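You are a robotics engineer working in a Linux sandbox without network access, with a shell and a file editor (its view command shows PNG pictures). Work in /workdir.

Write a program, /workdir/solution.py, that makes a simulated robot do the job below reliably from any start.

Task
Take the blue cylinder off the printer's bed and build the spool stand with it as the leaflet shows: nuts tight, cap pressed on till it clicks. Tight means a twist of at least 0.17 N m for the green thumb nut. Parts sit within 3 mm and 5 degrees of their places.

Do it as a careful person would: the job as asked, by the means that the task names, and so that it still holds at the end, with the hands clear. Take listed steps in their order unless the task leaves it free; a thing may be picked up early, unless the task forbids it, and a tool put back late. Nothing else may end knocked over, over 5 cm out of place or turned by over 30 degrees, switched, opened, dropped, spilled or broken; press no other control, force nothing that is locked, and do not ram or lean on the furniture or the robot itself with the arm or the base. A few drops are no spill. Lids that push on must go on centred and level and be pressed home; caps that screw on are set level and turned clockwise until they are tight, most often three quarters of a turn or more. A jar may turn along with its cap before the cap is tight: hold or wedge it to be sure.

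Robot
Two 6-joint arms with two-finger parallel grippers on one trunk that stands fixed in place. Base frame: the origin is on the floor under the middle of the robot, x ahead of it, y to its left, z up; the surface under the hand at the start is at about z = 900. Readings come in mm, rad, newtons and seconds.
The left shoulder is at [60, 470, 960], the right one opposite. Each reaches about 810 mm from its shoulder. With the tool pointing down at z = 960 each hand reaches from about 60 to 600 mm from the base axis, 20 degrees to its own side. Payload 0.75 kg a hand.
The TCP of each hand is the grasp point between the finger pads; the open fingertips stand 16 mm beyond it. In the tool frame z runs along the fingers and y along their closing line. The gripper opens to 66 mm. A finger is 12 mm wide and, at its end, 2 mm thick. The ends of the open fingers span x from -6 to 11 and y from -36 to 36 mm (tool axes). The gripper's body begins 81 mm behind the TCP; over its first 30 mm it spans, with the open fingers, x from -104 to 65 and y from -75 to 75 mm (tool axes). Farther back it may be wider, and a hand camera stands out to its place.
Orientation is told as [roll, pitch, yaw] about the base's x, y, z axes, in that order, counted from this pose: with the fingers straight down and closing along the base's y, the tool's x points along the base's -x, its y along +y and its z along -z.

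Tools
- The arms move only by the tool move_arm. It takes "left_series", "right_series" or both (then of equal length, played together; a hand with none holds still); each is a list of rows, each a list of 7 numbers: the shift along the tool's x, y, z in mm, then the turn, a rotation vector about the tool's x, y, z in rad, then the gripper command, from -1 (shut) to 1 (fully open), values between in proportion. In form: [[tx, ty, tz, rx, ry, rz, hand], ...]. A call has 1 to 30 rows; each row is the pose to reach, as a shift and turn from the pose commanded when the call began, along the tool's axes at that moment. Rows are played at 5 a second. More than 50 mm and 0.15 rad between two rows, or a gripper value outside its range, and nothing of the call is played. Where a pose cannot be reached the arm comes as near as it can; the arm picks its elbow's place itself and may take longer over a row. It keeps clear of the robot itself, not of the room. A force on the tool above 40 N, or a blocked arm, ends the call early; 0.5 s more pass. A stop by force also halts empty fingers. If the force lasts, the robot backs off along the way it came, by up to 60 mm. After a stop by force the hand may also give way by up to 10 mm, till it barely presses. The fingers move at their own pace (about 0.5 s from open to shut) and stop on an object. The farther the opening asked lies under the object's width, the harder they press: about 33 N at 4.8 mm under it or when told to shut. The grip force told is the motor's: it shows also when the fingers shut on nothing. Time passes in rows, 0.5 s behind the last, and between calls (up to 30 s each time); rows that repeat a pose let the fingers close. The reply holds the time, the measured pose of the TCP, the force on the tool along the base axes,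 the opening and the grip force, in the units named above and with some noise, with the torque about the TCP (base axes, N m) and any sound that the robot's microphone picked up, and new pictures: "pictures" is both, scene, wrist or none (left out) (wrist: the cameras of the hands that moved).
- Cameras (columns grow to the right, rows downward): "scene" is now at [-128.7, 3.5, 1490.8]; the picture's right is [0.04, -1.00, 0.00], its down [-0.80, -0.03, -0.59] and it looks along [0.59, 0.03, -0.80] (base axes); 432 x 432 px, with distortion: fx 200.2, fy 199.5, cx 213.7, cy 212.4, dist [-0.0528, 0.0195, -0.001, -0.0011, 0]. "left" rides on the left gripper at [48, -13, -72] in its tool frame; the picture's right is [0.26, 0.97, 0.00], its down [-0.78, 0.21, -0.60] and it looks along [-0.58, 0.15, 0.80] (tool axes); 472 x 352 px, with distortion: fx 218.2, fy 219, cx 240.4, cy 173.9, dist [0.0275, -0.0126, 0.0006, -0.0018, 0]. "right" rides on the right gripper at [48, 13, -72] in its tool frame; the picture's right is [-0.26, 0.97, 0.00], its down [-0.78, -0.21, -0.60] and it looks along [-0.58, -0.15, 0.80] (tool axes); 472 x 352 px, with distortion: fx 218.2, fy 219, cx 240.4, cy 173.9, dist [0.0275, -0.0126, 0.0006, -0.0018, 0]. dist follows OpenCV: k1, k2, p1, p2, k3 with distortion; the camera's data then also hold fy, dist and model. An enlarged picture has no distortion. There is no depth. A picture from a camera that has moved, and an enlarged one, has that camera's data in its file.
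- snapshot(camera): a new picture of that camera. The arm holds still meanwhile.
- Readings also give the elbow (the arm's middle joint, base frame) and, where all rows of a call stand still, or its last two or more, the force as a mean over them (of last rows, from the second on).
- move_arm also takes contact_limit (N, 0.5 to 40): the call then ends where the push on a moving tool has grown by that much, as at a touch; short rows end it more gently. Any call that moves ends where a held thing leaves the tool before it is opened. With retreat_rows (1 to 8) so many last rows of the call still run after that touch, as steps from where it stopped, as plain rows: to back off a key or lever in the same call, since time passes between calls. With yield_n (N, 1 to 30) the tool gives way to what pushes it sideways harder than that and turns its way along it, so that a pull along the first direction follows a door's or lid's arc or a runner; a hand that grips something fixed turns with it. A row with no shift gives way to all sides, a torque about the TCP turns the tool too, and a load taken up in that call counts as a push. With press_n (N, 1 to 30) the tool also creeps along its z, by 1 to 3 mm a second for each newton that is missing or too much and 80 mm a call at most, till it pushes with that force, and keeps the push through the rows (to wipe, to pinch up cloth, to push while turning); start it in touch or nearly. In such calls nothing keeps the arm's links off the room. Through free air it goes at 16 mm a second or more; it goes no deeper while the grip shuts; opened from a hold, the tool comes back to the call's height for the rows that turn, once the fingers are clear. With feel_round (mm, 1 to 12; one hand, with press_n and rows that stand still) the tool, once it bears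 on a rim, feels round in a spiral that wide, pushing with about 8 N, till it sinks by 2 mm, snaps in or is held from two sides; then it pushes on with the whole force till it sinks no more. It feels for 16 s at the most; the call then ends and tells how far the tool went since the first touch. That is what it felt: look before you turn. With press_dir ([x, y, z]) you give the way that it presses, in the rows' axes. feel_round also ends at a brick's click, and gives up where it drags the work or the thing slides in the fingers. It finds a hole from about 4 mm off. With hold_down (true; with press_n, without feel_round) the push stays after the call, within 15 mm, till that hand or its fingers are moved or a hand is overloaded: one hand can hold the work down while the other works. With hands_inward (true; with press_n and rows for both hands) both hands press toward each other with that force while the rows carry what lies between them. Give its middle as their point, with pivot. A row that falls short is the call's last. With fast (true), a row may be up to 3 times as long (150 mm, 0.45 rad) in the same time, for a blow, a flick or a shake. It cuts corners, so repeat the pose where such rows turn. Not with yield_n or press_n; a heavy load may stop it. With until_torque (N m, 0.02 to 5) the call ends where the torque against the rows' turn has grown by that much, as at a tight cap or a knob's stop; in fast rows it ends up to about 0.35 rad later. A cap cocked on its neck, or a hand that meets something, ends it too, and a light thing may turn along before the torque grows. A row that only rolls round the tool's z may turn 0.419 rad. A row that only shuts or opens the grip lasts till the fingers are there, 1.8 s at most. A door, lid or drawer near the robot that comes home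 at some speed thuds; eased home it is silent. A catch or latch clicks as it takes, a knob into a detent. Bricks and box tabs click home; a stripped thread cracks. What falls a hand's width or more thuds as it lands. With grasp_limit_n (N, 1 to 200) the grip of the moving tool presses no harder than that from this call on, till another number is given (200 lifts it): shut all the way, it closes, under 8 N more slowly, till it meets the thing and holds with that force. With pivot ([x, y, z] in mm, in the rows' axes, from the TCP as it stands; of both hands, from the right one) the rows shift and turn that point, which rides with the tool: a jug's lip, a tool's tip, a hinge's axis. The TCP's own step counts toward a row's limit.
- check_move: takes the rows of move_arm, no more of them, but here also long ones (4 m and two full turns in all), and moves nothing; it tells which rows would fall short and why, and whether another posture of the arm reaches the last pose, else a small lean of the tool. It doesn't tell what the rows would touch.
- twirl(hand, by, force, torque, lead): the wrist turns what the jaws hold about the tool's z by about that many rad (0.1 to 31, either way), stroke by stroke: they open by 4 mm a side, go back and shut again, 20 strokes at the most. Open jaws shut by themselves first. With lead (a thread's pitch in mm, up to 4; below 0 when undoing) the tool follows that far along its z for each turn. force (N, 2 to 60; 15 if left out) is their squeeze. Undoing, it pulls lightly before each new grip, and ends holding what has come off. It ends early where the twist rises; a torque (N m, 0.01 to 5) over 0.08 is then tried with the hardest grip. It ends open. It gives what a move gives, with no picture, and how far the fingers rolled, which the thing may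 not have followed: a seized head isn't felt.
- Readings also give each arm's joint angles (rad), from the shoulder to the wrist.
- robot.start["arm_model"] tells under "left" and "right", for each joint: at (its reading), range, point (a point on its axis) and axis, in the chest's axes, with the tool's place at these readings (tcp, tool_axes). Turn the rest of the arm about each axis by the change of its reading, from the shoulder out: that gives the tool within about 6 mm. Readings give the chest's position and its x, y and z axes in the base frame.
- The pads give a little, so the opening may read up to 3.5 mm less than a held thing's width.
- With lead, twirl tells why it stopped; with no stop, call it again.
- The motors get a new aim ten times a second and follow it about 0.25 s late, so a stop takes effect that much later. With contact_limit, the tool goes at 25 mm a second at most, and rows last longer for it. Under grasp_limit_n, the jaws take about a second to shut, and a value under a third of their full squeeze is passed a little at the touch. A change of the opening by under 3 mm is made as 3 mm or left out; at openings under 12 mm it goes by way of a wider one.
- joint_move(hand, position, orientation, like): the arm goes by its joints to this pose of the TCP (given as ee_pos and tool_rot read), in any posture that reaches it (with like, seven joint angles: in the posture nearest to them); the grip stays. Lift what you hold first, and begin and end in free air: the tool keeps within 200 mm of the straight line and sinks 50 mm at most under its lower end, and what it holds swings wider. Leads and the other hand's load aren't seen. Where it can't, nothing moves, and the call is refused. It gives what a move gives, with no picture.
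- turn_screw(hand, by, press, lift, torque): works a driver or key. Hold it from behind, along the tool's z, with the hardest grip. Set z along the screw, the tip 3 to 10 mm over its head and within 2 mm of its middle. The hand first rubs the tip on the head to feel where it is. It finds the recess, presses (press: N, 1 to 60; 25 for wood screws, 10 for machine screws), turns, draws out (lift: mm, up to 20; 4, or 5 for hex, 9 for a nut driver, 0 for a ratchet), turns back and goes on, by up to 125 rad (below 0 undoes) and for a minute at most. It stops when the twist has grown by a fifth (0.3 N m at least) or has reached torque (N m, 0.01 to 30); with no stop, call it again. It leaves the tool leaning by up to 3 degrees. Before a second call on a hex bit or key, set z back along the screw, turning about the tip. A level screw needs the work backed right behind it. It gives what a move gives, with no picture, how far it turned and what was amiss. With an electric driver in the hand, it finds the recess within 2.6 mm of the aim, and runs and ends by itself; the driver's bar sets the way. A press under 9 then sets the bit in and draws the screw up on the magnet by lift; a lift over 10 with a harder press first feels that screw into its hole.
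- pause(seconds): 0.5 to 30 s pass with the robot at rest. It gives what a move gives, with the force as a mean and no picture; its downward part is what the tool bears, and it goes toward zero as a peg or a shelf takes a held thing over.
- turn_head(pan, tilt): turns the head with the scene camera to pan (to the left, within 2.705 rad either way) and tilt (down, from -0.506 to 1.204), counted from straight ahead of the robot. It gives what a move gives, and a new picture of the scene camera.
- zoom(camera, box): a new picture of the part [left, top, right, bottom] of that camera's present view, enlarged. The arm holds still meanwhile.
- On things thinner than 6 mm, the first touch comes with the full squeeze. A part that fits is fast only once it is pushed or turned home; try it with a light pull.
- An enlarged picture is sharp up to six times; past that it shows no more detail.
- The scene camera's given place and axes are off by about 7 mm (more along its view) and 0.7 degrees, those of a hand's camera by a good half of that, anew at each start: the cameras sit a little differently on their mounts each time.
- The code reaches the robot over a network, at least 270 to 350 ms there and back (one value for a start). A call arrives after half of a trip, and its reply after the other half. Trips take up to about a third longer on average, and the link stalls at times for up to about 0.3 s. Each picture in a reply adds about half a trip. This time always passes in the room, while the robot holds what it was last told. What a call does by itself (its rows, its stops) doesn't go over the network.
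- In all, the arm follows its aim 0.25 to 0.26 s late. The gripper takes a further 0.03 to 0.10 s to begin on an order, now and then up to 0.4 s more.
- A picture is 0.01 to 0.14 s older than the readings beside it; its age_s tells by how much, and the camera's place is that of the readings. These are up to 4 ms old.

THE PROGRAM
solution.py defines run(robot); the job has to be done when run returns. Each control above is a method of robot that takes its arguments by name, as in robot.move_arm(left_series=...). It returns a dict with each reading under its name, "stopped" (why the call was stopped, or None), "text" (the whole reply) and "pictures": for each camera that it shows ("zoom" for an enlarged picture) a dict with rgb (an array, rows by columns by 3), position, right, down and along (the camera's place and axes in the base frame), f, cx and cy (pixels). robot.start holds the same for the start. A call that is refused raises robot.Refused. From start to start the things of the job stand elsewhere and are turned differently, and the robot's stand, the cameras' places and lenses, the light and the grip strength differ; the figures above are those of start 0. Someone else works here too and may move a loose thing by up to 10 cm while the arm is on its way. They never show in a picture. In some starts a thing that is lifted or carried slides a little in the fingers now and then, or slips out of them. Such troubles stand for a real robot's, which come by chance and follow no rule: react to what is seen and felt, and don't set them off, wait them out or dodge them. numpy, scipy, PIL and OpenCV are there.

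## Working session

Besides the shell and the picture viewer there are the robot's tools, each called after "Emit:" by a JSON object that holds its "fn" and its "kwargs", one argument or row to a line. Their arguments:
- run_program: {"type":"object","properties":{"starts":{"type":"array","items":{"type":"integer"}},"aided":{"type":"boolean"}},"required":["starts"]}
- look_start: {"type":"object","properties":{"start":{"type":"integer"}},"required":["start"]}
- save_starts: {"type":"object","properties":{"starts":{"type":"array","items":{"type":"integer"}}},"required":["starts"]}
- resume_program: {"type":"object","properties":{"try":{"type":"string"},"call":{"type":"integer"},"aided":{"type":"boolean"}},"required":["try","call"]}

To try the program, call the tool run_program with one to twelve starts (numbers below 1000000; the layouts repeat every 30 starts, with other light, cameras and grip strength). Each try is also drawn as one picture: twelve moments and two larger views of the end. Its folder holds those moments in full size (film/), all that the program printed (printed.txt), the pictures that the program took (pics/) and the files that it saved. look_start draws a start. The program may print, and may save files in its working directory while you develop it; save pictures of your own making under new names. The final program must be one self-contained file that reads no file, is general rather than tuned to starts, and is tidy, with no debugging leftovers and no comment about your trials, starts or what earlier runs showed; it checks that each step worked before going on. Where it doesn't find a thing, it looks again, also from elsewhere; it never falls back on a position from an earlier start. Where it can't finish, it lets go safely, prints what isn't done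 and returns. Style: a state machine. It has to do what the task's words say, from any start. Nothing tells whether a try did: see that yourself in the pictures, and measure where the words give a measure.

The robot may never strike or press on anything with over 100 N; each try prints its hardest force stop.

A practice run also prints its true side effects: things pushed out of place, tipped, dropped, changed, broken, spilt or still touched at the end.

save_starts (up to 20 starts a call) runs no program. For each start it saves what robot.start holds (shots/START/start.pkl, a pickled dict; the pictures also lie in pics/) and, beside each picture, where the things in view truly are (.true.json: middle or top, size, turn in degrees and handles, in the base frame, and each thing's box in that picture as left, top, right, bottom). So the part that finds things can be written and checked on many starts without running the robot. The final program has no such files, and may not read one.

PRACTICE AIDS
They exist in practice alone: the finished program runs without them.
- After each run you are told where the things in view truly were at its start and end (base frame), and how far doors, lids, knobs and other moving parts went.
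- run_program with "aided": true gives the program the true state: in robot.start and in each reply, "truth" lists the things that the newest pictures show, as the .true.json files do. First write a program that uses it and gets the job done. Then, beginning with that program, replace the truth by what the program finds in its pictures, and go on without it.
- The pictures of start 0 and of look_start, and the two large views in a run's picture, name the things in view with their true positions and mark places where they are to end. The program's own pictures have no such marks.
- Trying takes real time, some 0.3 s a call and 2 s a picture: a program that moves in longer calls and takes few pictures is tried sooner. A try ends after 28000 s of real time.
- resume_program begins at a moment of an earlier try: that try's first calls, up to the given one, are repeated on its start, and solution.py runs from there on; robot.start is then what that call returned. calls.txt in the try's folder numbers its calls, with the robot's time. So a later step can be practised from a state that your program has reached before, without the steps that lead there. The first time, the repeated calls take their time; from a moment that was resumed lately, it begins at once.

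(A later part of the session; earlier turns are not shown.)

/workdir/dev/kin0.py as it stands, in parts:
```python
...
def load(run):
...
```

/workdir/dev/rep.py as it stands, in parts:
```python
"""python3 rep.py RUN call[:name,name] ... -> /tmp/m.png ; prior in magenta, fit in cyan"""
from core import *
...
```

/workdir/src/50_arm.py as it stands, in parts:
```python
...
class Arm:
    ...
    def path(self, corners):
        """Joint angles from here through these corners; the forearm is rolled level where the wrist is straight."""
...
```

```bash
cd /workdir; for s in 0 3; do echo == $s; awk '/STATE take cap/{p=1} p' runs/019_start$s/trace.txt | grep -v " see . \(nut\|clamp\|bearing\)" | head -75 | cut -c1-190; done; grep -il click runs/019_*/trace.txt
```

```text
== 0
 303  709.7 STATE take cap pressed on left cap cost3.4 lean0.55 h18 hd0 sw0.00 real1841
 304  715.0   go l [417.7 169.1 973.2] miss[-1.6  0.2 -3.2] dq[-2  5  0  1  9 -2] F[-8  7 -1] Tz0.0 o61.5
 305  715.0   see l cap ok q0.99 s1.00 c17 e[-5.   1.5  0.4] tilt0/0
 306  717.4   go l [435.5 154.1 936.1] miss[0.8 1.2 0.6] dq[ 3 -3  3  1 -5 -1] F[-9  6 -1] Tz-0.02 o61.5
 307  717.4   see l cap ok q1.00 s1.00 c24 e[-4.8  1.8  0.4] tilt0/0
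 308  719.2   go l [444.5 147.1 917.6] miss[0.4 0.2 1.6] dq[ 2 -4  3 -4 -5  5] F[-11  10   3] Tz0.11 o61.5
 309  721.1   grip l 0 -> 40.3 32.7
 310  723.2   go l [444.4 144.2 954.3] miss[-0.9 -1.1  0.3] dq[  0   0  -1 -11   2  11] F[-1  0 -7] Tz0.02 o40.3
 311  723.2   see l cap ok q1.00 s0.85 c28 e[-5.3  1.6 -0.7] tilt0/0
 311  723.2 STATE bring cap pressed on  real1860
 312  728.5   go l [ 381.3    5.1 1087.8] miss[-0.5  2.2 -1.8] dq[ 0 -7 16  4 -6 -5] F[-6  9 -3] Tz-0.03 o40.3
 312  728.5 STATE fit cap pressed on  real1870
 314  728.5   see l cap ok q0.97 s0.84 c34 e[-3.3  0.1 -0.4] tilt0/0
 314  728.5   see s cap ok q0.92 s0.15 c19 e[-3.4  0.2 -0.4] tilt0/0
 314  728.5   see l base ok q0.71 s0.03 c22 e[-4.   1.1  0.3] tilt0/0
 314  728.5   see s base ok q0.82 s0.58 c20 e[-3.9  1.1  0.3] tilt0/0
 314  728.5   see l platter ok q0.79 s0.55 c11 e[-4.3  1.  -0.2] tilt0/0
 314  728.5   see s platter ok q0.68 s0.80 c12 e[-4.4  1.  -0.3] tilt0/0
 314  728.5   see l cylinder ok q0.90 s0.15 c30 e[-4.4  0.7  0.5] tilt1/0
 314  728.5   see s cylinder ok q0.62 s0.39 c14 e[-4.2  0.6  0.5] tilt1/0
 315  731.6   go l [ 381.2    5.9 1074. ] miss[-0.3  0.3 -0.8] dq[ 1 -2  6 -2 -4  2] F[ 2 -2  5] Tz0.04 o40.3
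 316  734.0   go l [ 381.3    5.9 1062. ] miss[-0.6 -0.4  0.4] dq[-2 -2  3  2 -4 -3] F[  9 -13   4] Tz0.0 o40.3
 317  736.6   go l [ 381.4    5.9 1055. ] miss[0.  0.  0.6] dq[ 0 -1 -1  0  1 -2] F[  7 -11   6] Tz0.06 o40.3
 317  736.6   lowered 136.6 of 138
 318  738.0   grip l 53.3 -> 53.3 0.0
 319  740.2   go l [ 366.3   27.8 1097.9] miss[-0.6 -0.7  2. ] dq[-1 -4  2 -3 -6  4] F[ 2 -3 -4] Tz-0.01 o53.3
 319  740.2 STATE check cap pressed on  real1895
 321  740.2   see s base ok q0.85 s0.58 c19 e[-4.1  0.9  0.3] tilt0/0
 321  740.2   see l base ok q0.93 s0.06 c21 e[-4.   0.9  0.3] tilt0/0
 321  740.2   see s platter ok q0.67 s0.73 c13 e[-3.6  0.4 -0.2] tilt0/0
 321  740.2   see l platter ok q0.78 s0.54 c12 e[-3.7  0.4 -0.2] tilt0/0
 321  740.2   see s cylinder ok q0.60 s0.27 c10 e[-4.1  0.7  0.5] tilt1/0
 321  740.2   see l cylinder NO q0.00 s0.00 c0 e[-4.1  0.7  0.5] tilt1/0
 321  740.2   see s cap ok q1.00 s0.70 c26 e[-3.   0.2 -1.7] tilt0/0
 321  740.2   see l cap ok q1.00 s1.00 c25 e[-3.9 -0.  -0.9] tilt1/0
 321  740.2 STATE press cap pressed on  real1899
 322  743.5   go l [ 381.4    6.6 1108.7] miss[ 0.6  1.3 -1.5] dq[ 2 -2  7 -1 -2  3] F[-10  13  -9] Tz0.01 o65.9
 323  743.5   see l base NO q0.00 s0.00 c0 e[-4.   1.   0.3] tilt0/0
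 323  743.5   see l platter ok q0.70 s0.36 c11 e[-3.9  0.8 -0.2] tilt0/0
 323  743.5   see l cap ok q1.00 s1.00 c23 e[-3.7 -0.  -1.1] tilt1/0
 323  743.5   see l cylinder NO q0.00 s0.00 c0 e[-4.2  1.   0.5] tilt1/0
 324  746.5   go l [ 381.7    6.7 1079.7] miss[-0.   0.2 -0. ] dq[ 1  0 -1 -1  2 -2] F[ 11 -14   6] Tz-0.04 o0.0
 325  748.5   go l [ 381.8    6.6 1072.7] miss[-1.   1.7  3.7] dq[ 1 -6 -3 -2 10  2] F[  9 -13  10] Tz0.03 o0.0
 326  751.3    TEXT heard: snap
 326  751.3   go l [ 381.8    6.6 1072.7] miss[-2.4  3.7  2.3] dq[  0 -12   8   2  11   3] F[ 0  0 14] Tz-0.02 o0.0
 327  752.7   go l [ 381.8    6.6 1072.7] miss[-2.5  4.1  2.3] dq[  0 -11   5   2  16  -3] F[-4  7 13] Tz-0.04 o0.0
 328  754.5   go l [ 381.8    6.6 1072.7] miss[-3.1  4.7  2.4] dq[  1 -10   1  -3  25  -1] F[ 0  1 20] Tz-0.03 o0.0
 329  756.1   go l [ 381.8    6.6 1072.7] miss[-3.6  5.   2.3] dq[ 0 -9 -1 -1 30  0] F[ 10 -12  34] Tz0.07 o0.0
 330  757.2    TEXT stops so far: 1, the hardest at 40 N | stopped in row 2 (left hand): the force on the tool passed its limit at 40 N (the readings are from after the stop)
 330  757.2 SETBACK the left arm: stopped in row 2 (left hand): the force on the tool passed its limit at 40 N (the readings are from after the stop); the commanded pose is now the measured 
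 330  757.2 STATE recover cap pressed on  real1937
 331  758.7    TEXT stops so far: 1, the hardest at 40 N
 331  758.7   grip l 10.0 -> 10.1 0.0
 332  760.7    TEXT stops so far: 1, the hardest at 40 N
 332  760.7   go l [ 362.9   32.5 1118.8] miss[ 0.8 -0.5 -2.6] dq[ 2 10 -9 -5  9  4] F[ 0  0 -5] Tz-0.01 o10.1
 333  765.2    TEXT stops so far: 1, the hardest at 40 N
 333  765.2   go l [ -74.1  176.9 1092.5] miss[-0.1 -3.1  1.4] dq[ 10   9 -15 -10   5   2] F[-4 -9  4] Tz-0.03 o10.1
 334  766.2    TEXT stops so far: 1, the hardest at 40 N
 335  767.2    TEXT stops so far: 1, the hardest at 40 N
 335  767.2 STATE choose cap pressed on  real1952
 335  767.2 STATE check cap pressed on  real1952
 336  767.2   see s base ok q0.86 s0.58 c19 e[-4.   1.   0.3] tilt0/0
 336  767.2   see s platter ok q0.67 s0.73 c13 e[-3.9  0.8 -0.2] tilt1/0
 336  767.2   see s cap NO q1.00 s1.00 c26 e[-3.8  0.1  0.9] tilt1/0
 336  767.2   see s cylinder ok q0.67 s0.26 c9 e[-4.2  0.8  0.5] tilt1/0
 336  767.2   see s cap ok q1.00 s1.00 c26 e[-3.5  0.7 -1.3] tilt0/0
 336  767.2 STATE press cap pressed on  real1953
 337  773.0    TEXT stops so far: 1, the hardest at 40 N
 337  773.0   go l [ 382.2    7.  1106.5] miss[-2.   1.4  5.2] dq[-1 -6 -7 -1 13  0] F[-5  8 -5] Tz-0.01 o65.9
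 338  773.0   see l base ok q0.62 s0.03 c8 e[-3.9  1.1  0.3] tilt0/0
 338  773.0   see l platter ok q0.67 s0.34 c10 e[-4.3  1.1 -0.1] tilt1/0
 338  773.0   see l cap ok q1.00 s1.00 c24 e[-4.6  0.5 -0.5] tilt1/0
 338  773.0   see l cylinder NO q0.00 s0.00 c0 e[-4.7  1.   0.5] tilt1/0
 339  776.1    TEXT stops so far: 1, the hardest at 40 N
 339  776.1   go l [ 380.9    6.9 1078.2] miss[-1.2 -0.6  2.7] dq[ -3   1 -11   1  10  -3] F[  9 -15   6] Tz0.07 o0.0
== 3
 349  811.9 STATE take cap pressed on left cap cost8.1 lean0.90 h16 hd18 sw0.00 real1953
 351  820.9   go l [455.4 127.2 956.7] miss[ 0.1 -0.1 -0.8] dq[ 0  6 -8  0  7  3] F[-7 12  0] Tz0.16 o61.9
 352  820.9   see l cap ok q1.00 s1.00 c25 e[-5.1  6.4  0.3] tilt0/0
 353  823.9   go l [479.3 152.2 929.1] miss[ 0.3 -0.8 -2.1] dq[ 0  2  3  2 -7 -7] F[ 2 -3  3] Tz0.14 o61.9
 354  823.9   see l cap ok q0.77 s1.00 c10 e[-5.3  6.1  0.3] tilt0/0
 355  825.7   go l [491.7 163.5 915.6] miss[-0.8 -2.5  2.9] dq[-5 -6  2  4 -4 -2] F[-2 -5  8] Tz0.37 o62.3
 356  827.0   go l [491.7 163.5 915.7] miss[-0.7 -2.5  2.7] dq[-5 -2 -5  1  3  8] F[-4  2  4] Tz0.08 o61.9
 357  828.2   go l [491.7 163.5 915.7] miss[-0.5 -2.9  2.5] dq[-6 -1 -3  7  1  8] F[ 1 -9  9] Tz0.33 o62.3
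 358  829.6   grip l 0 -> 40.6 33.4
 359  831.6   go l [491.  161.6 953.1] miss[ 0.3  1.9 -1. ] dq[ 4 -2  5 -4 -2  2] F[ 1  0 -6] Tz-0.14 o40.6
 360  831.6   see l cap ok q0.86 s0.92 c44 e[-5.5  7.7 -0.4] tilt1/0
 360  831.6 STATE bring cap pressed on  real1980
 361  838.7   go l [ 405.9 -109.6 1087.8] miss[ 2.6  1.5 -3.4] dq[ 6  4  1 -5  3 -3] F[-9 12 -3] Tz0.05 o40.6
 361  838.7 STATE fit cap pressed on  real1994
 363  838.7   see l cap ok q0.93 s0.91 c26 e[-3.8  3.8 -1.3] tilt1/1
 363  838.7   see s cap ok q1.00 s0.15 c37 e[-3.7  3.9 -1.2] tilt1/1
 363  838.7   see l base NO q0.00 s0.00 c0 e[-4.   4.5  0.3] tilt0/0
 363  838.7   see s base ok q0.87 s0.56 c20 e[-4.3  4.3  0.3] tilt0/0
 363  838.7   see l platter ok q0.80 s0.40 c13 e[-4.8  5.4 -0.1] tilt0/0
 363  838.7   see s platter ok q0.78 s0.66 c12 e[-5.   5.2 -0.1] tilt0/0
 363  838.7   see l cylinder ok q0.81 s0.24 c30 e[-4.3  5.3  0.3] tilt0/0
 363  838.7   see s cylinder ok q0.70 s0.34 c18 e[-4.3  5.2  0.3] tilt0/0
 364  841.5   go l [ 406.8 -110.7 1074.3] miss[ 4.3  1.5 -3. ] dq[ 7  6 -2 -4 -1  6] F[-6  9 -3] Tz0.02 o40.2
 365  843.0   go l [ 406.8 -110.8 1074.3] miss[ 3.1  2.3 -3. ] dq[6 3 1 0 5 3] F[ 12 -19   4] Tz-0.03 o40.2
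 366  844.2   go l [ 406.8 -110.8 1074.3] miss[2.9 1.5 0.7] dq[ 6  1 -4 -4  2  3] F[ 0 -1 -5] Tz0.02 o40.2
 367  845.4   go l [ 406.8 -110.8 1074.3] miss[ 2.7  1.3 -1.1] dq[ 6  1  2 -7 -3  3] F[ 11 -19   3] Tz-0.01 o40.2
 368  846.8   go l [ 406.9 -110.8 1062.3] miss[3.1 1.1 2.9] dq[  5   4 -17  -1  13  -6] F[ 12 -17   4] Tz-0.03 o40.2
 369  848.3   go l [ 406.9 -110.8 1055.3] miss[1.4 0.6 4.5] dq[ 2 -4 -4  1 -1 -1] F[  7 -12   3] Tz0.01 o40.2
 370  851.6   go l [ 406.9 -110.9 1055.3] miss[1.7 1.  1.6] dq[ 3 -1 -1  1  0 -4] F[ 10 -18   4] Tz0.0 o40.2
 370  851.6   lowered 137.6 of 138
 371  852.8   grip l 53.2 -> 53.5 0.2
 372  854.6   go l [ 387.7  -76.1 1087.6] miss[-0.1  0.4 -4. ] dq[ 0  1  9  0 -5 -5] F[  8 -14   2] Tz0.0 o53.5
 372  854.6 STATE check cap pressed on  real2032
 374  854.6   see s base ok q0.86 s0.56 c19 e[-4.3  4.7  0.3] tilt0/0
 374  854.6   see l base NO q0.00 s0.00 c0 e[-4.3  4.7  0.3] tilt0/0
 374  854.6   see s platter ok q0.63 s0.59 c15 e[-5.   3.8 -0.1] tilt0/0
 374  854.6   see l platter ok q0.80 s0.58 c11 e[-4.8  3.8 -0.2] tilt0/0
 374  854.6   see s cylinder ok q0.71 s0.27 c13 e[-3.8  4.4  0.3] tilt0/0
 374  854.6   see l cylinder NO q0.00 s0.00 c0 e[-3.8  4.4  0.3] tilt0/0
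 374  854.6   see s cap ok q1.00 s0.68 c31 e[-3.6  5.2 -0.9] tilt0/0
 374  854.6   see l cap ok q0.79 s1.00 c37 e[-4.5  5.4 -0.1] tilt1/0
 374  854.6 STATE press cap pressed on  real2036
 375  861.4   go l [ -74.1  176.9 1092.5] miss[-0.4 -3.2 -1.5] dq[ 2 12 -8  1 -1 -4] F[-3 -8  3] Tz-0.04 o53.5
 376  867.5   go r [ 411.3 -114.1 1110.1] miss[-0.4 -2.5  4.7] dq[ -3 -11   2   1   1  -3] F[5 4 5] Tz0.02 o66.1
 377  867.5   see r base ok q0.96 s0.11 c33 e[-4.3  4.7  0.2] tilt0/0
 377  867.5   see r platter ok q0.71 s0.44 c16 e[-4.9  4.4 -0.1] tilt0/0
 377  867.5   see r cap ok q1.00 s1.00 c32 e[-3.7  5.5 -0.8] tilt1/0
 377  867.5   see r cylinder NO q0.00 s0.00 c0 e[-3.9  5.   0.3] tilt0/0
 378  870.5   go r [ 412.  -113.6 1080.2] miss[-0.  -0.4  1.2] dq[ 1 -6  6 -5 -6  3] F[13 13  8] Tz-0.04 o0.0
 379  873.0   go r [ 412.  -113.7 1073.3] miss[-1.1 -0.6  1.9] dq[ 0 -1 -5  2  9 -2] F[2 2 6] Tz-0.03 o0.0
 380  874.6    TEXT heard: snap
 380  874.6   go r [ 412.  -113.7 1073.3] miss[-0.7 -0.8  0.2] dq[ 0 -1  1  0  4 -1] F[ 4  6 24] Tz0.0 o0.0
 381  876.0   go r [ 412.  -113.7 1072.5] miss[-0.9 -0.9  1. ] dq[ 0 -2 -1  0  7 -2] F[ 5  6 29] Tz0.05 o0.0
 382  877.8    TEXT stops so far: 1, the hardest at 40 N | stopped in row 3 (right hand): the force on the tool passed its limit at 40 N (the readings are from after the stop)
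 382  877.8 SETBACK the right arm: stopped in row 3 (right hand): the force on the tool passed its limit at 40 N (the readings are from after the stop); the commanded pose is now the measure
 382  877.8 STATE recover cap pressed on  real2069
 383  879.0    TEXT stops so far: 1, the hardest at 40 N
 383  879.0   grip r 10.0 -> 10.1 0.1
 384  881.0    TEXT stops so far: 1, the hardest at 40 N
 384  881.0   go r [ 401.5 -124.1 1122.8] miss[ 0.9  1.4 -3.4] dq[ 0  6  2  2 -4 -2] F[-10 -12 -10] Tz0.02 o10.1
 385  882.1    TEXT stops so far: 1, the hardest at 40 N
 386  888.2    TEXT stops so far: 1, the hardest at 40 N
 386  888.2   go r [ 264.5 -660.5 1116.7] miss[1.5 1.7 0.2] dq[ 17   1  -1 -13   2   9] F[ 7 -4  6] Tz0.02 o10.1
 387  889.2    TEXT stops so far: 1, the hardest at 40 N
 387  889.2 STATE choose cap pressed on  real2081
 387  889.2 STATE check cap pressed on  real2081
 388  889.2   see s base ok q0.85 s0.56 c20 e[-4.1  4.7  0.2] tilt0/0
 388  889.2   see s platter ok q0.68 s0.74 c18 e[-4.   4.9 -0.1] tilt0/0
 388  889.2   see s cap ok q1.00 s1.00 c32 e[-4.2  5.2  1. ] tilt1/0
 388  889.2   see s cylinder ok q0.67 s0.26 c11 e[-4.   4.6  0.3] tilt0/0
 388  889.2   see s cap ok q1.00 s1.00 c32 e[-3.   4.9 -0.7] tilt0/0
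 388  889.2 STATE press cap pressed on  real2083
 389  896.0    TEXT stops so far: 1, the hardest at 40 N
 389  896.0   go r [ 412.7 -114.5 1107.6] miss[ 0.3 -2.7  5.6] dq[-4 -7 -7  0  7 -2] F[ -9 -11 -10] Tz0.09 o66.1
 390  896.0   see r base ok q0.92 s0.11 c32 e[-4.4  4.7  0.2] tilt0/0
runs/019_start3/trace.txt
```

View /workdir/runs/019_start0/film.png

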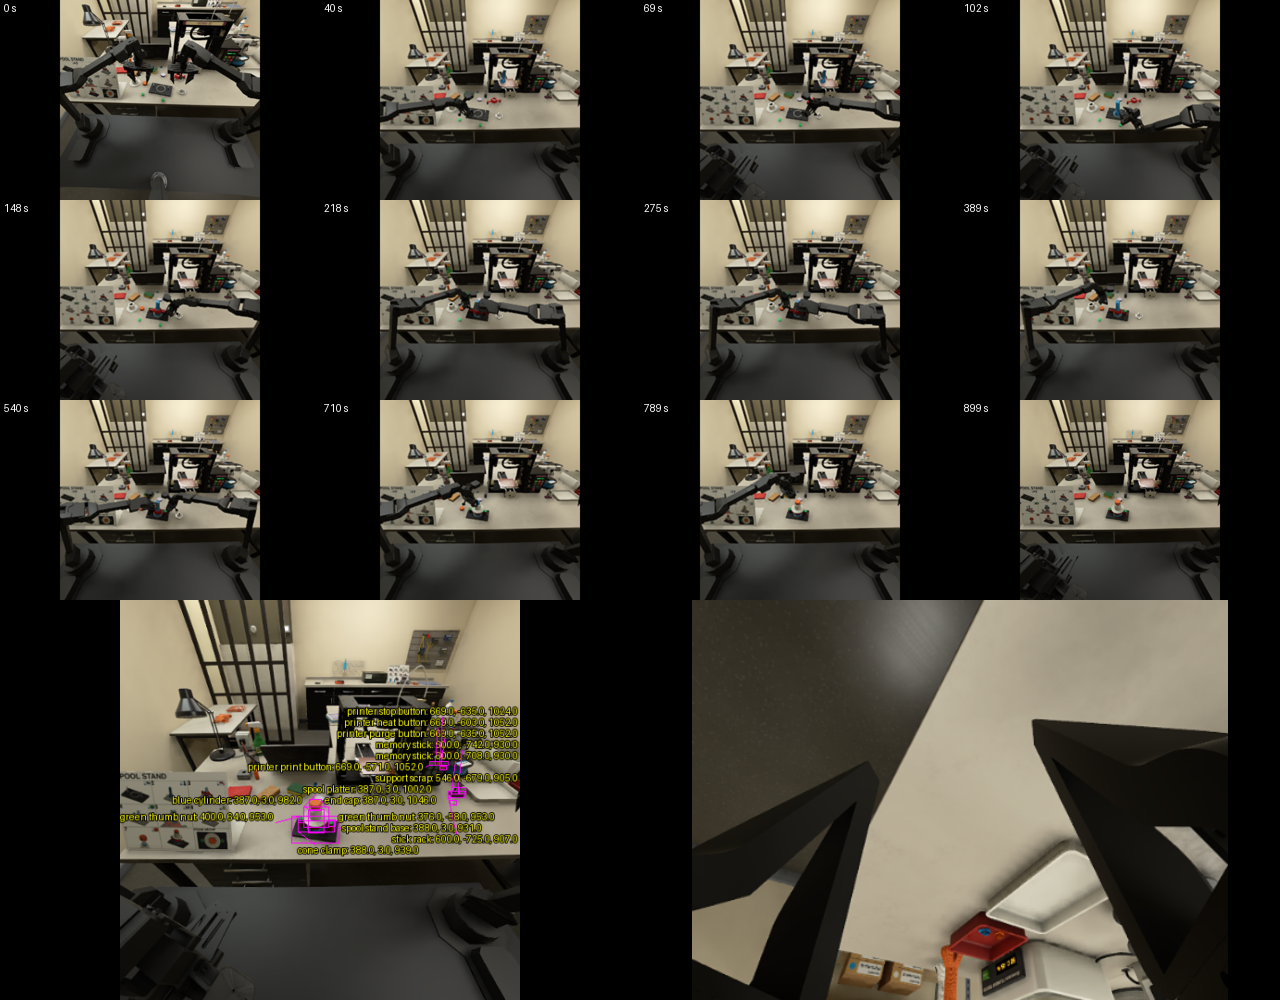

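```bash
cd /workdir && grep -h "heard" runs/019_*/trace.txt | cut -c1-150; cat dev/kin0.py | head -40; python3 - <<'E'
import pickle,glob
for s in (0,3,12,21,1,7):
    f=open(f'/workdir/runs/019_start{s}/log.pkl','rb');last=None;out=[]
    while True:
        try:n,name,kw,d=pickle.load(f)
        except EOFError:break
        except Exception as e: print(e);break
        for t in d.get('truth',[]) or []:
            if t['name']=='end cap' and t['centre'][2]>1000:
                k=(tuple(t['centre']),t.get('tilt'))
                if k!=last: out.append((n,k))
                last=k
    print(s,out[:8])
E
```

```text
 326  751.3    TEXT heard: snap
 357  797.1    TEXT heard: snap
 481 1087.0    TEXT heard: snap
 400  967.0    TEXT heard: snap
 380  874.6    TEXT heard: snap
 339  817.3    TEXT heard: snap
import sys;sys.path.insert(0,'/workdir/dev')
from lib0 import *
import glob,os
def load(run):
    run=glob.glob(f'/workdir/runs/{run:03d}_*')[0] if isinstance(run,int) else run
    L=[];f=open(run+'/log.pkl','rb')
    while True:
        try:L.append(pickle.load(f))
        except EOFError:break
    F={c:sorted(glob.glob(f'{run}/pics/*_{c}.png'),key=lambda x:int(x.split('/')[-1].split('_')[0])) for c in('scene','left','right','zoom')}
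    for e in L:
        n,name,kw,d=e
        for c,p in d.get('pictures',{}).items(): p['file']=F[c].pop(0) if F[c] else None
    return L
def pic(p):
    return dict(p,rgb=cv2.imread(p['file'])[...,::-1].copy())
0 [(312, ((386.0, 5.0, 1078.0), 0)), (315, ((387.0, 4.0, 1065.0), 0)), (316, ((386.0, 3.0, 1055.0), 0)), (317, ((387.0, 3.0, 1048.0), 0)), (318, ((388.0, 3.0, 1048.0), 0)), (325, ((388.0, 3.0, 1048.0), 1)), (326, ((386.0, 4.0, 1047.0), 3)), (327, ((386.0, 5.0, 1047.0), 3))]
3 [(361, ((415.0, -117.0, 1076.0), 0)), (363, ((416.0, -117.0, 1077.0), 1)), (364, ((418.0, -118.0, 1063.0), 1)), (365, ((417.0, -117.0, 1063.0), 1)), (366, ((417.0, -118.0, 1067.0), 1)), (367, ((417.0, -118.0, 1065.0), 1)), (368, ((417.0, -119.0, 1057.0), 1)), (369, ((416.0, -119.0, 1052.0), 1))]
12 [(464, ((420.0, -19.0, 1078.0), 0)), (467, ((417.0, -20.0, 1067.0), 1)), (468, ((423.0, -17.0, 1064.0), 1)), (469, ((417.0, -22.0, 1065.0), 0)), (470, ((421.0, -18.0, 1066.0), 1)), (471, ((421.0, -18.0, 1054.0), 0)), (472, ((421.0, -18.0, 1048.0), 1)), (473, ((422.0, -19.0, 1048.0), 0))]
21 [(381, ((519.0, -11.0, 1071.0), 1)), (384, ((519.0, -12.0, 1065.0), 0)), (385, ((517.0, -12.0, 1066.0), 1)), (386, ((518.0, -14.0, 1066.0), 1)), (387, ((517.0, -13.0, 1068.0), 1)), (388, ((517.0, -14.0, 1060.0), 1)), (389, ((516.0, -11.0, 1057.0), 1)), (390, ((518.0, -14.0, 1048.0), 0))]
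1 [(334, ((420.0, 60.0, 1087.0), 1)), (336, ((420.0, 59.0, 1087.0), 1)), (337, ((422.0, 56.0, 1065.0), 1)), (338, ((425.0, 56.0, 1065.0), 1)), (339, ((421.0, 56.0, 1067.0), 1)), (340, ((422.0, 56.0, 1066.0), 1)), (343, ((423.0, 55.0, 1064.0), 0)), (344, ((424.0, 56.0, 1064.0), 1))]
7 [(323, ((466.0, 18.0, 1081.0), 0)), (326, ((461.0, 18.0, 1065.0), 1)), (327, ((462.0, 18.0, 1067.0), 1)), (328, ((463.0, 19.0, 1067.0), 0)), (329, ((462.0, 18.0, 1055.0), 1)), (330, ((463.0, 19.0, 1048.0), 1)), (331, ((464.0, 18.0, 1048.0), 0)), (338, ((464.0, 19.0, 1048.0), 0))]
```

```bash
cd /workdir && for s in 0 3 12 21 1 7; do echo == $s; grep -E "STATE (spin|tighten|steady)|gap|twist|SETBACK" runs/019_start$s/trace.txt | grep -v "force on" | awk '{ if ($3=="twist") printf "%s ", $4; else if ($3=="gap") printf "[gap %s] ", $4; else printf "\n%s %s %s %s %s %s %s: ", $1,$2,$4,$5,$8,$11,$14}' ; echo; done
```

```text
== 0

103 182.8 steady first real359  : [gap 6.06] 
110 202.8 spin first right cost6.1 hd20: [gap 5.97] [gap 4.39] [gap 2.63] [gap 0.88] 
138 316.4 tighten first real775  : 0.18 0.15 0.16 0.19 0.18 0.14 0.25 0.44 0.23 0.35 0.41 0.45 [gap 0.35] 
192 422.2 steady second real1038  : [gap 6.24] 
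199 441.8 spin second left cost6.4 hd10: [gap 6.16] [gap 4.37] [gap 2.62] [gap 0.84] 
233 564.2 tighten second real1486  : 0.01 0.04 0.04 0.02 0.00 0.15 0.26 0.26 [gap 0.07] 
== 3

100 183.1 steady first real317  : [gap 5.47] 
107 202.3 spin first left cost8.0 hd12: [gap 5.70] [gap 4.08] [gap 2.37] [gap 0.53] 
147 335.9 tighten first real763  : 0.01 0.03 0.01 0.05 0.05 0.02 0.19 0.21 0.35 [gap -0.47] 
195 424.2 steady second real984  : [gap 6.18] 
202 442.8 spin second right cost6.4 hd24: [gap 5.71] [gap 4.05] [gap 2.49] [gap 0.82] 
236 567.2 tighten second real1404  : 0.08 0.11 0.11 0.12 0.09 0.35 0.19 0.19 0.21 0.22 0.23 0.22 0.23 0.23 0.24 0.21 0.26 [gap 0.22] 
271 650.3 the nut twist 0.13 : 
279 672.9 steady second real1693  : [gap 0.22] 
286 693.8 spin second right cost8.4 hd24: [gap 0.04] 
287 693.8 tighten second real1732  : 0.08 0.23 0.27 0.31 [gap 0.07] 
443 1006.7 the cap clicked  : 
457 1037.1 the cap clicked  : 
== 12

67 132.5 the part stand out : 
113 205.5 steady first real379  : [gap 5.59] 
120 227.8 spin first right cost7.0 hd10: [gap 5.47] [gap 3.81] [gap 2.08] [gap 0.65] 
153 343.8 tighten first real786  : 0.02 0.07 0.06 0.09 0.09 0.12 0.10 0.06 0.13 0.04 0.10 0.12 0.10 0.15 0.14 0.16 0.12 [gap -0.44] 
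188 426.5 the nut twist 0.09 : 
195 447.1 steady first real1079  : [gap 0.45] 
202 472.2 spin first right cost9.0 hd6: [gap -0.28] 
203 472.2 tighten first real1131  : 0.06 0.23 0.17 0.27 0.28 [gap -0.20] 
244 550.6 steady second real1315  : [gap 5.66] 
251 568.7 spin second right cost16.9 hd16: [gap 5.89] [gap 3.93] [gap 2.15] [gap 0.63] 
329 751.2 tighten second real1922  : 0.25 0.17 0.14 0.20 0.18 0.21 0.25 0.37 0.36 0.31 0.19 0.25 0.19 0.21 0.24 0.19 0.31 [gap -0.22] 
364 834.1 the nut twist 0.07 : 
372 856.2 steady second real2247  : [gap 0.47] 
379 879.3 spin second left cost16.4 hd1: [gap 0.03] 
380 879.3 tighten second real2293  : 0.11 0.30 0.28 0.38 [gap -0.01] 
== 21

106 189.8 steady first real356  : [gap 5.51] 
113 208.6 spin first right cost7.2 hd14: [gap 5.71] [gap 3.93] [gap 2.07] [gap 0.82] [gap 0.49] 
154 353.4 tighten first real848  : 0.06 0.08 0.05 0.10 0.10 0.10 0.34 0.34 0.30 [gap 0.05] 
200 447.9 steady second real1073  : [gap 5.40] 
207 467.0 spin second left cost7.9 hd10: [gap 5.50] [gap 3.71] [gap 2.00] [gap 0.78] 
250 612.6 tighten second real1596  : 0.04 0.09 0.04 0.08 0.09 0.06 0.07 0.07 0.11 0.38 0.11 0.14 0.16 0.17 0.14 0.22 0.21 [gap -0.34] 
285 709.6 the nut twist 0.17 : 
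292 729.9 steady second real1980  : [gap -0.04] 
299 751.0 spin second left cost10.3 hd12: [gap -0.13] 
300 751.0 tighten second real2022  : -0.02 0.28 0.16 0.27 [gap 0.01] 
== 1

114 200.2 steady first real334  : [gap 5.96] 
121 220.7 spin first left cost6.3 hd8: [gap 5.56] [gap 4.18] [gap 2.66] [gap 1.05] [gap 0.60] 
152 338.1 tighten first real716  : 0.05 0.03 0.06 0.01 0.07 0.05 0.05 0.16 0.27 0.30 [gap -0.20] 
199 441.2 steady second real970  : [gap 6.21] 
206 462.2 spin second right cost7.0 hd14: [gap 5.87] [gap 4.20] [gap 2.40] [gap 1.00] [gap 0.67] 
254 610.6 tighten second real1480  : 0.04 0.07 0.07 0.30 0.28 0.28 [gap 0.27] 
== 7

105 196.9 steady first real368  : [gap 6.05] 
112 217.1 spin first left cost6.9 hd10: [gap 6.10] [gap 4.21] [gap 2.37] [gap 0.51] 
152 367.6 tighten first real881  : 0.04 0.05 0.07 0.20 0.30 0.34 [gap 0.19] 
190 446.4 steady second real1060  : [gap 5.97] 
197 467.0 spin second right cost7.2 hd14: [gap 5.64] [gap 4.15] [gap 2.41] [gap 0.79] 
237 599.8 tighten second real1549  : 0.01 0.06 0.06 0.08 0.08 0.09 0.28 0.40 0.48 [gap 0.01] 
```

```bash
cd /workdir && cat > dev/nutyaw.py <<'E'
import pickle,sys,numpy as np,re
def entries(run):
    f=open(f'/workdir/runs/{run}/log.pkl','rb')
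    while True:
        try: yield pickle.load(f)
        except EOFError: return
for run in sys.argv[1:]:
    tw={int(l.split()[0]):float(l.split()[3]) for l in open(f'/workdir/runs/{run}/trace.txt') if len(l.split())>3 and l.split()[2]=='twist'}
    tr={};state=None;gf=0;base=None
    for n,name,kw,d in entries(run):
        if name=='state': state=kw['state'];continue
        gf=max(gf,d.get('left_gripper_force',0),d.get('right_gripper_force',0))
        for t in d.get('truth',[]) or []:
            if t['name']=='spool stand base': base=t
        for t in d.get('truth',[]) or []:
            if 'nut' in t['name'] and 950<t['centre'][2]<961 and state in('check','steady','spin','tighten','recover') and base:
                dx=np.array(t['centre'][:2])-base['centre'][:2]
                k=int(np.sign(dx@[np.cos(np.radians(base['yaw'])),np.sin(np.radians(base['yaw']))]))
                y=t['yaw']-base['yaw']
                if k not in tr: tr[k]=dict(last=y,tot=0,seq=[],first=y)
                e=tr[k];dy=(e['last']-y+60)%360-60;e['tot']+=dy;e['last']=y
                if n in tw and name=='move_arm': e['seq'].append(f"{e['tot']:.0f}({tw[n]:.2f})")
    print(run,'grip',gf)
    for k,e in tr.items(): print('  ',k,'first',e['first']%360,'end',e['last']%360,'tot',e['tot'],' '.join(e['seq']))
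E
python3 dev/nutyaw.py 019_start{0,3,12,21,1,7}
```

```text
019_start0 grip 33.8
   1 first 293.0 end 250.0 tot 2203.0 1858(0.18) 1909(0.15) 1957(0.16) 2010(0.19) 2063(0.18) 2115(0.14) 2161(0.25) 2188(0.44) 2195(0.23) 2200(0.35) 2203(0.41) 2203(0.45) 2203(0.01) 2203(0.04) 2203(0.04) 2203(0.02) 2203(0.00) 2203(0.15) 2203(0.26) 2203(0.26)
   -1 first 16.0 end 340.0 tot 2196.0 1937(0.01) 1989(0.04) 2042(0.04) 2094(0.02) 2148(0.00) 2186(0.15) 2195(0.26) 2196(0.26)
019_start3 grip 33.8
   1 first 345.0 end 292.0 tot 2213.0 1858(0.01) 1913(0.03) 1968(0.01) 2022(0.05) 2073(0.05) 2127(0.02) 2179(0.19) 2208(0.21) 2214(0.35) 2213(0.08) 2213(0.11) 2213(0.11) 2213(0.12) 2213(0.09) 2213(0.35) 2213(0.19) 2213(0.19) 2213(0.21) 2213(0.22) 2213(0.23) 2213(0.22) 2213(0.23) 2213(0.23) 2213(0.24) 2213(0.21) 2213(0.26) 2213(0.08) 2213(0.23) 2213(0.27) 2213(0.31)
   -1 first 252.0 end 212.0 tot 2200.0 1930(0.08) 1980(0.11) 2032(0.11) 2084(0.12) 2134(0.09) 2185(0.35) 2195(0.19) 2196(0.19) 2196(0.21) 2197(0.22) 2197(0.23) 2197(0.22) 2198(0.23) 2198(0.23) 2198(0.24) 2199(0.21) 2199(0.26) 2199(0.08) 2199(0.23) 2199(0.27) 2200(0.31)
019_start12 grip 20.8
   -1 first 25.0 end 347.0 tot 2198.0 1752(0.02) 1804(0.07) 1856(0.06) 1910(0.09) 1966(0.09) 2018(0.12) 2066(0.10) 2121(0.06) 2171(0.13) 2187(0.04) 2194(0.10) 2196(0.12) 2196(0.10) 2197(0.15) 2197(0.14) 2198(0.16) 2199(0.12) 2199(0.06) 2199(0.23) 2199(0.17) 2199(0.27) 2199(0.28) 2199(0.25) 2199(0.17) 2199(0.14) 2199(0.20) 2199(0.18) 2199(0.21) 2199(0.25) 2199(0.37) 2199(0.36) 2199(0.31) 2199(0.19) 2199(0.25) 2199(0.19) 2199(0.21) 2199(0.24) 2199(0.19) 2199(0.31) 2199(0.11) 2199(0.30) 2199(0.28) 2199(0.38)
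   1 first 255.0 end 194.0 tot 2221.0 1874(0.25) 1919(0.17) 1974(0.14) 2026(0.20) 2070(0.18) 2123(0.21) 2170(0.25) 2210(0.37) 2214(0.36) 2219(0.31) 2219(0.19) 2220(0.25) 2220(0.19) 2221(0.21) 2221(0.24) 2222(0.19) 2222(0.31) 2222(0.11) 2222(0.30) 2222(0.28) 2222(0.38)
019_start21 grip 33.7
   -1 first 253.0 end 221.0 tot 2192.0 1922(0.06) 1974(0.08) 2024(0.05) 2075(0.10) 2128(0.10) 2172(0.10) 2191(0.34) 2191(0.34) 2192(0.30) 2192(0.04) 2192(0.09) 2192(0.04) 2192(0.08) 2192(0.09) 2192(0.06) 2192(0.07) 2192(0.07) 2192(0.11) 2192(0.38) 2192(0.11) 2192(0.14) 2192(0.16) 2192(0.17) 2192(0.14) 2192(0.22) 2192(0.21) 2192(-0.02) 2192(0.28) 2192(0.16) 2192(0.27)
   1 first 245.0 end 166.0 tot 2239.0 1734(0.04) 1786(0.09) 1837(0.04) 1892(0.08) 1944(0.09) 1999(0.06) 2049(0.07) 2102(0.07) 2159(0.11) 2191(0.38) 2207(0.11) 2208(0.14) 2208(0.16) 2209(0.17) 2209(0.14) 2210(0.22) 2210(0.21) 2210(-0.02) 2211(0.28) 2218(0.16) 2240(0.27)
019_start1 grip 33.8
   -1 first 180.0 end 147.0 tot 2193.0 1796(0.05) 1848(0.03) 1903(0.06) 1957(0.01) 2010(0.07) 2060(0.05) 2114(0.05) 2168(0.16) 2193(0.27) 2193(0.30) 2193(0.04) 2193(0.07) 2193(0.07) 2193(0.30) 2193(0.28) 2193(0.28)
   1 first 5.0 end 328.0 tot 2197.0 2030(0.04) 2085(0.07) 2136(0.07) 2182(0.30) 2197(0.28) 2197(0.28)
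019_start7 grip 33.6
   -1 first 275.0 end 242.0 tot 2193.0 2034(0.04) 2085(0.05) 2138(0.07) 2184(0.20) 2192(0.30) 2194(0.34) 2194(0.01) 2193(0.06) 2194(0.06) 2194(0.08) 2194(0.08) 2194(0.09) 2194(0.28) 2193(0.40) 2193(0.48)
   1 first 22.0 end 346.0 tot 2196.0 1877(0.01) 1930(0.06) 1986(0.06) 2038(0.08) 2089(0.08) 2141(0.09) 2189(0.28) 2195(0.40) 2196(0.48)
```

```bash
cd /workdir && awk '$1>=266 && $1<=313' runs/019_start21/trace.txt | grep -v " see " | cut -c1-170; python3 - <<'E'
import sys;sys.path.insert(0,'/workdir/dev')
sys.argv=sys.argv[:1]
from nutyaw import entries
for n,name,kw,d in entries('019_start21'):
    if 296<=n<=312 and name=='move_arm':
        print(n,[(t['name'][-4:],t['centre'],t['yaw'],t.get('tilt')) for t in d.get('truth',[]) if 'nut' in t['name'] or 'base' in t['name']], d['left_wrist_torque'])
E
```

```text
 266  657.8   go l [518.8  52.7 964.7] miss[-0.8 -1.5  0.5] dq[-3  3 -7 -1  5  1] F[-10  13   0] Tz-0.19 o37.4
 267  660.5   go l [520.2  55.7 964.7] miss[0.2 0.1 0.6] dq[ -2   1  -5  13   6 -11] F[-10   8   1] Tz0.1 o23.8
 267  660.5   twist 0.11
 268  663.6   go l [518.8  52.7 964.7] miss[0.  0.  0.6] dq[ 0  1 -5 -2  5  5] F[-9 13 -1] Tz-0.14 o37.7
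 269  666.2   go l [520.2  55.7 964.7] miss[-0.6  0.9  0.5] dq[ -1  -2  -2   9   9 -20] F[-10   6   1] Tz0.36 o23.5
 269  666.2   twist 0.38
 270  669.4   go l [518.8  52.7 964.7] miss[-0.6 -1.6  0.4] dq[-3  3 -6  0  3 -3] F[-10  12  -1] Tz-0.17 o37.4
 271  672.0   go l [520.2  55.7 964.7] miss[-0.2  0.9  0.1] dq[ -2  -1  -1  17   6 -21] F[-13  11   2] Tz0.09 o23.8
 271  672.0   twist 0.11
 272  675.2   go l [518.8  52.7 964.7] miss[-0.  -1.2  0.4] dq[ -1   5 -10  -3   6   1] F[-11  13  -1] Tz-0.13 o37.7
 273  677.9   go l [520.2  55.7 964.7] miss[-0.8  1.6  0.2] dq[ -2  -5   5  16   2 -20] F[-12   9   1] Tz0.12 o23.8
 273  677.9   twist 0.14
 274  681.1   go l [518.8  52.7 964.7] miss[0.3 1.  0.4] dq[ 1 -4  8  3 -6  0] F[-11  14  -1] Tz-0.16 o37.7
 275  683.7   go l [520.2  55.7 964.7] miss[-1.   1.5  0.2] dq[ -2  -6   8  16  -2 -19] F[-12  10   2] Tz0.14 o23.8
 275  683.7   twist 0.16
 276  686.6   go l [518.8  52.7 964.7] miss[-0.3  0.8  0.4] dq[ 1 -4  5 -1 -1  1] F[-10  13  -1] Tz-0.16 o37.7
 277  689.2   go l [520.2  55.7 964.7] miss[-0.7  1.4  0.3] dq[ -2  -1  -4  22  14 -27] F[-13  10   1] Tz0.15 o23.8
 277  689.2   twist 0.17
 278  692.3   go l [518.8  52.7 964.7] miss[0.8 1.2 0.7] dq[ 3 -3  4 -3 -3  5] F[-10  14  -2] Tz-0.16 o37.7
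 279  694.9   go l [520.2  55.7 964.7] miss[-0.3  1.   0.1] dq[ -2   0  -3  16  10 -20] F[-14  12   3] Tz0.12 o23.8
 279  694.9   twist 0.14
 280  698.0   go l [518.8  52.7 964.7] miss[-0.6 -1.5  0.4] dq[-2  1 -3 -1  0 -4] F[-9 13 -1] Tz-0.16 o38.0
 281  700.7   go l [520.2  55.7 964.7] miss[-0.3  1.4  0. ] dq[ -2  -1  -1  18   8 -26] F[-13  11   2] Tz0.19 o23.8
 281  700.7   twist 0.22
 282  703.8   go l [518.8  52.7 964.7] miss[-0.5 -1.1  0.5] dq[-2 -2  3  4 -5 -5] F[-10  12  -1] Tz-0.16 o37.7
 283  706.5   go l [520.2  55.7 964.7] miss[-0.5  1.6  0.5] dq[ -1  -3   1  14   7 -20] F[-12   9   2] Tz0.18 o23.8
 283  706.5   twist 0.21
 284  709.6   go l [518.8  52.7 964.7] miss[-0.1  0.4  0.5] dq[ 0  0 -2 -1  4  0] F[-10  13  -1] Tz-0.18 o38.0
 285  709.6   gap -0.34 [(931.0, 86.0), (953.0, -79.0)]
 285  709.6 SETBACK the nut takes a twist of only 0.17 N m
 285  709.6 STATE recover second nut tight  real1945
 286  712.5   grip l 48.0 -> 47.8 0.2
 287  714.8   go l [ 486.4   52.9 1003.6] miss[ 0.7  1.4 -0.8] dq[ 1  5 -8  1 12  9] F[ 11 -15   1] Tz-0.18 o47.8
 288  716.2   grip r 10.0 -> 9.9 0.1
 289  718.7   go r [ 536.6 -118.1  977. ] miss[-2.4 -0.8 -0.9] dq[ 2 -7 13 -2 -3  6] F[14 11  0] Tz-0.1 o9.9
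 290  724.4   go l [ -74.1  176.9 1092.5] miss[ 0.  -2.5 -1.5] dq[ 3  8 -4  0 -3 -5] F[-2 -2  0] Tz0.04 o47.8
 291  729.9   go r [ 264.5 -660.5 1116.7] miss[ 3.6  1.1 -2.8] dq[10  5  4  2 -9 12] F[ 3 -3  0] Tz0.0 o9.9
 291  729.9 STATE choose second nut tight  real1978
 291  729.9 STATE check second nut tight  real1978
 292  729.9 STATE steady second nut tight  real1980
 293  738.0   go r [552.9 -91.4 965. ] miss[ 4.7 -2.5 -5.2] dq[ -9  17 -15   7   5  -6] F[-8 -5  0] Tz0.02 o0.0
 294  739.6   go r [552.9 -91.4 934. ] miss[ 1.6 -0.1 -0.3] dq[-2  6 -9  3  5 -2] F[ 4  2 11] Tz0.07 o0.0
 295  741.3   go r [552.9 -91.4 930. ] miss[-1.5 -3.8  3.8] dq[  3 -13   6 -29  12   3] F[15 10 11] Tz-0.09 o0.0
 296  746.7   go l [496.8  74.9 992.4] miss[ 1.2 -0.7 -4. ] dq[ 0  9 -2  3 -4  2] F[-4  2  4] Tz-0.03 o38.0
 297  746.7   gap -0.04 [(931.0, 86.0), (953.0, -79.0)]
 298  749.0   go l [519.1  56.3 963.3] miss[ 0.4 -0.5 -1.4] dq[ 0  4 -1 -3 -3  3] F[-9  7  0] Tz-0.02 o38.0
 299  751.0   go l [518.   52.6 963.3] miss[1.1 1.  1.4] dq[  2  -7  11   7 -10  -6] F[-8 15 -1] Tz-0.16 o38.0
 299  751.0 STATE spin second nut tight left nut b cost10.3 lean0.80 h17 hd12 sw1.80 real2020
 300  751.0   gap -0.13 [(931.0, 86.0), (953.0, -79.0)]
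 300  751.0 STATE tighten second nut tight  real2022
 301  754.2   go l [519.5  55.4 963.2] miss[-1.5  0.3 -1.6] dq[ -4   0   2  18   7 -13] F[ 9 -8 -2] Tz-0.03 o38.0
 301  754.2   twist -0.02
 302  756.2   go l [518.4  51.8 963.1] miss[0.7 0.2 1.7] dq[ 1 -3  1  3 -3  1] F[-9 14 -1] Tz-0.18 o38.0
 303  758.9   go l [519.5  55.5 963.1] miss[-1.8  1.9  1.6] dq[ -2  -9   7  14   6 -21] F[ 10 -10   1] Tz0.28 o23.5
 303  758.9   twist 0.28
 304  761.1   go l [518.4  51.8 963.1] miss[-0.6 -1.   1.5] dq[-1 -3  0 -2 -2 -2] F[-9 12  0] Tz-0.16 o37.4
 305  763.8   go l [519.5  55.5 963.1] miss[-0.7  1.   1.7] dq[ -3  -5   1  26   7 -28] F[  9 -10   1] Tz0.16 o23.5
 305  763.8   twist 0.16
 306  766.0   go l [518.4  51.8 963.1] miss[0.1 0.7 1.7] dq[ 1 -4  1 -3  1  8] F[-9 13 -1] Tz-0.16 o37.4
 307  768.6   go l [519.5  55.5 963.1] miss[-1.9  1.9  1.5] dq[ -3  -9   8  26   6 -33] F[ 9 -8  1] Tz0.27 o23.5
 307  768.6   twist 0.27
 308  770.9   go l [518.4  51.8 963.1] miss[1.5 0.5 1.5] dq[ 3 -1 -3  0 -1  3] F[-9 13  1] Tz-0.19 o37.7
 309  770.9   gap 0.01 [(931.0, 86.0), (953.0, -109.0)]
 310  773.6   go l [518.9  55.1 963.1] miss[-1.6  1.4  0. ] dq[ -1  -6   8  10   0 -12] F[10 -9 -1] Tz-0.04 o37.7
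 311  775.4   go l [490.6  80.3 998. ] miss[-1.3  1.1 -1. ] dq[ 0 -3  5  0  3 -4] F[ 9 -8 -1] Tz-0.01 o37.7
 312  777.6   go r [ 533.6 -117.5  977. ] miss[-0.7 -2.1 -1.6] dq[-3 -1  4  0  6 -1] F[13 10  0] Tz-0.09 o0.0
 312  777.6 STATE choose second nut tight  real2102
 313  783.2   go l [ -74.1  176.9 1092.5] miss[-0.9 -3.1 -2.1] dq[ 5 12 -6 -5 -3 -2] F[-1 -3  0] Tz0.03 o37.7
 313  783.2 STATE take bearing on the shaft right bearing cost7.0 lean0.80 h18 hd24 sw0.00 real2109
296 [('base', [519.0, -12.0, 931.0], 86.0, 0), (' nut', [514.0, -73.0, 953.0], -53.0, 0), (' nut', [523.0, 50.0, 953.0], -79.0, 0), ('late', [680.0, 400.0, 909.0], -86.0, 0)] [0.24, 0.19, -0.03]
298 [('base', [519.0, -12.0, 931.0], 86.0, 0), (' nut', [514.0, -73.0, 953.0], -53.0, 0), (' nut', [523.0, 50.0, 953.0], -79.0, 0), ('late', [680.0, 400.0, 909.0], -86.0, 0)] [0.23, 0.2, -0.02]
299 [('base', [519.0, -12.0, 931.0], 86.0, 0), (' nut', [514.0, -73.0, 953.0], -53.0, 0), (' nut', [523.0, 50.0, 953.0], -79.0, 0), ('late', [680.0, 400.0, 909.0], -86.0, 0)] [-0.23, 0.01, -0.16]
301 [('base', [519.0, -12.0, 931.0], 86.0, 0), (' nut', [514.0, -73.0, 953.0], -53.0, 0), (' nut', [523.0, 50.0, 953.0], -79.0, 0), ('late', [680.0, 400.0, 909.0], -86.0, 0)] [0.13, 0.09, -0.03]
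302 [('base', [519.0, -12.0, 931.0], 86.0, 0), (' nut', [514.0, -73.0, 953.0], -53.0, 0), (' nut', [523.0, 50.0, 953.0], -79.0, 0), ('late', [680.0, 400.0, 909.0], -86.0, 0)] [-0.21, -0.02, -0.18]
303 [('base', [519.0, -12.0, 931.0], 86.0, 0), (' nut', [514.0, -73.0, 953.0], -53.0, 0), (' nut', [523.0, 50.0, 953.0], -80.0, 0), ('late', [680.0, 400.0, 909.0], -86.0, 0)] [0.29, 0.08, 0.28]
304 [('base', [519.0, -12.0, 931.0], 86.0, 0), (' nut', [514.0, -73.0, 953.0], -53.0, 0), (' nut', [523.0, 50.0, 953.0], -80.0, 0), ('late', [680.0, 400.0, 909.0], -86.0, 0)] [-0.23, -0.04, -0.16]
305 [('base', [519.0, -12.0, 931.0], 86.0, 0), (' nut', [514.0, -73.0, 953.0], -53.0, 0), (' nut', [523.0, 50.0, 953.0], -87.0, 0), ('late', [680.0, 400.0, 909.0], -86.0, 0)] [0.27, 0.14, 0.16]
306 [('base', [519.0, -12.0, 931.0], 86.0, 0), (' nut', [514.0, -74.0, 953.0], -53.0, 0), (' nut', [523.0, 50.0, 953.0], -87.0, 0), ('late', [680.0, 400.0, 909.0], -86.0, 0)] [-0.24, -0.02, -0.16]
307 [('base', [519.0, -12.0, 931.0], 86.0, 0), (' nut', [514.0, -73.0, 953.0], -53.0, 0), (' nut', [523.0, 50.0, 953.0], -109.0, 0), ('late', [680.0, 400.0, 909.0], -86.0, 0)] [0.22, 0.14, 0.27]
308 [('base', [519.0, -12.0, 931.0], 86.0, 0), (' nut', [514.0, -73.0, 953.0], -53.0, 0), (' nut', [523.0, 50.0, 953.0], -109.0, 0), ('late', [680.0, 400.0, 909.0], -86.0, 0)] [-0.24, -0.05, -0.19]
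310 [('base', [519.0, -12.0, 931.0], 86.0, 0), (' nut', [514.0, -73.0, 953.0], -53.0, 0), (' nut', [523.0, 50.0, 953.0], -109.0, 0), ('late', [680.0, 400.0, 909.0], -86.0, 0)] [0.21, 0.19, -0.04]
311 [('base', [519.0, -12.0, 931.0], 86.0, 0), (' nut', [514.0, -73.0, 953.0], -53.0, 0), (' nut', [523.0, 50.0, 953.0], -109.0, 0), ('late', [680.0, 400.0, 909.0], -86.0, 0)] [-0.19, -0.21, -0.01]
312 [('base', [519.0, -12.0, 931.0], 86.0, 0), (' nut', [514.0, -73.0, 953.0], -53.0, 0), (' nut', [523.0, 50.0, 953.0], -109.0, 0)] [-0.14, -0.17, 0.02]
```

```bash
cd /workdir && cat > dev/zooms.py <<'E'
import sys,cv2,numpy as np
sys.path.insert(0,'/workdir/dev')
from kin0 import load
import os
run='/workdir/runs/%03d_start%s'%(int(sys.argv[1].split('_')[0]),sys.argv[1].split('_')[1])
L=load(run);ims=[]
for c in map(int,sys.argv[2:]):
    e=[e for e in L if e[0]==c and e[1]=='zoom'][0]
    im=cv2.imread(e[3]['pictures']['zoom']['file']);sc=float(os.environ.get('SC',1))
    im=cv2.resize(im,(int(640*sc),int(640*sc*im.shape[0]/im.shape[1])),interpolation=cv2.INTER_AREA)
    cv2.putText(im,str(c),(5,20),0,.7,(0,255,255),2);ims.append(im)
h=max(i.shape[0] for i in ims);ims=[np.pad(i,((0,h-i.shape[0]),(0,0),(0,0))) for i in ims]
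cols=int(os.environ.get('COLS',2))
while len(ims)%cols: ims.append(ims[0]*0)
cv2.imwrite('/tmp/m.png',np.vstack([np.hstack(ims[i:i+cols]) for i in range(0,len(ims),cols)]))
E
python3 dev/zooms.py 19_21 285 297 300 309
```

```text
(no output)
```

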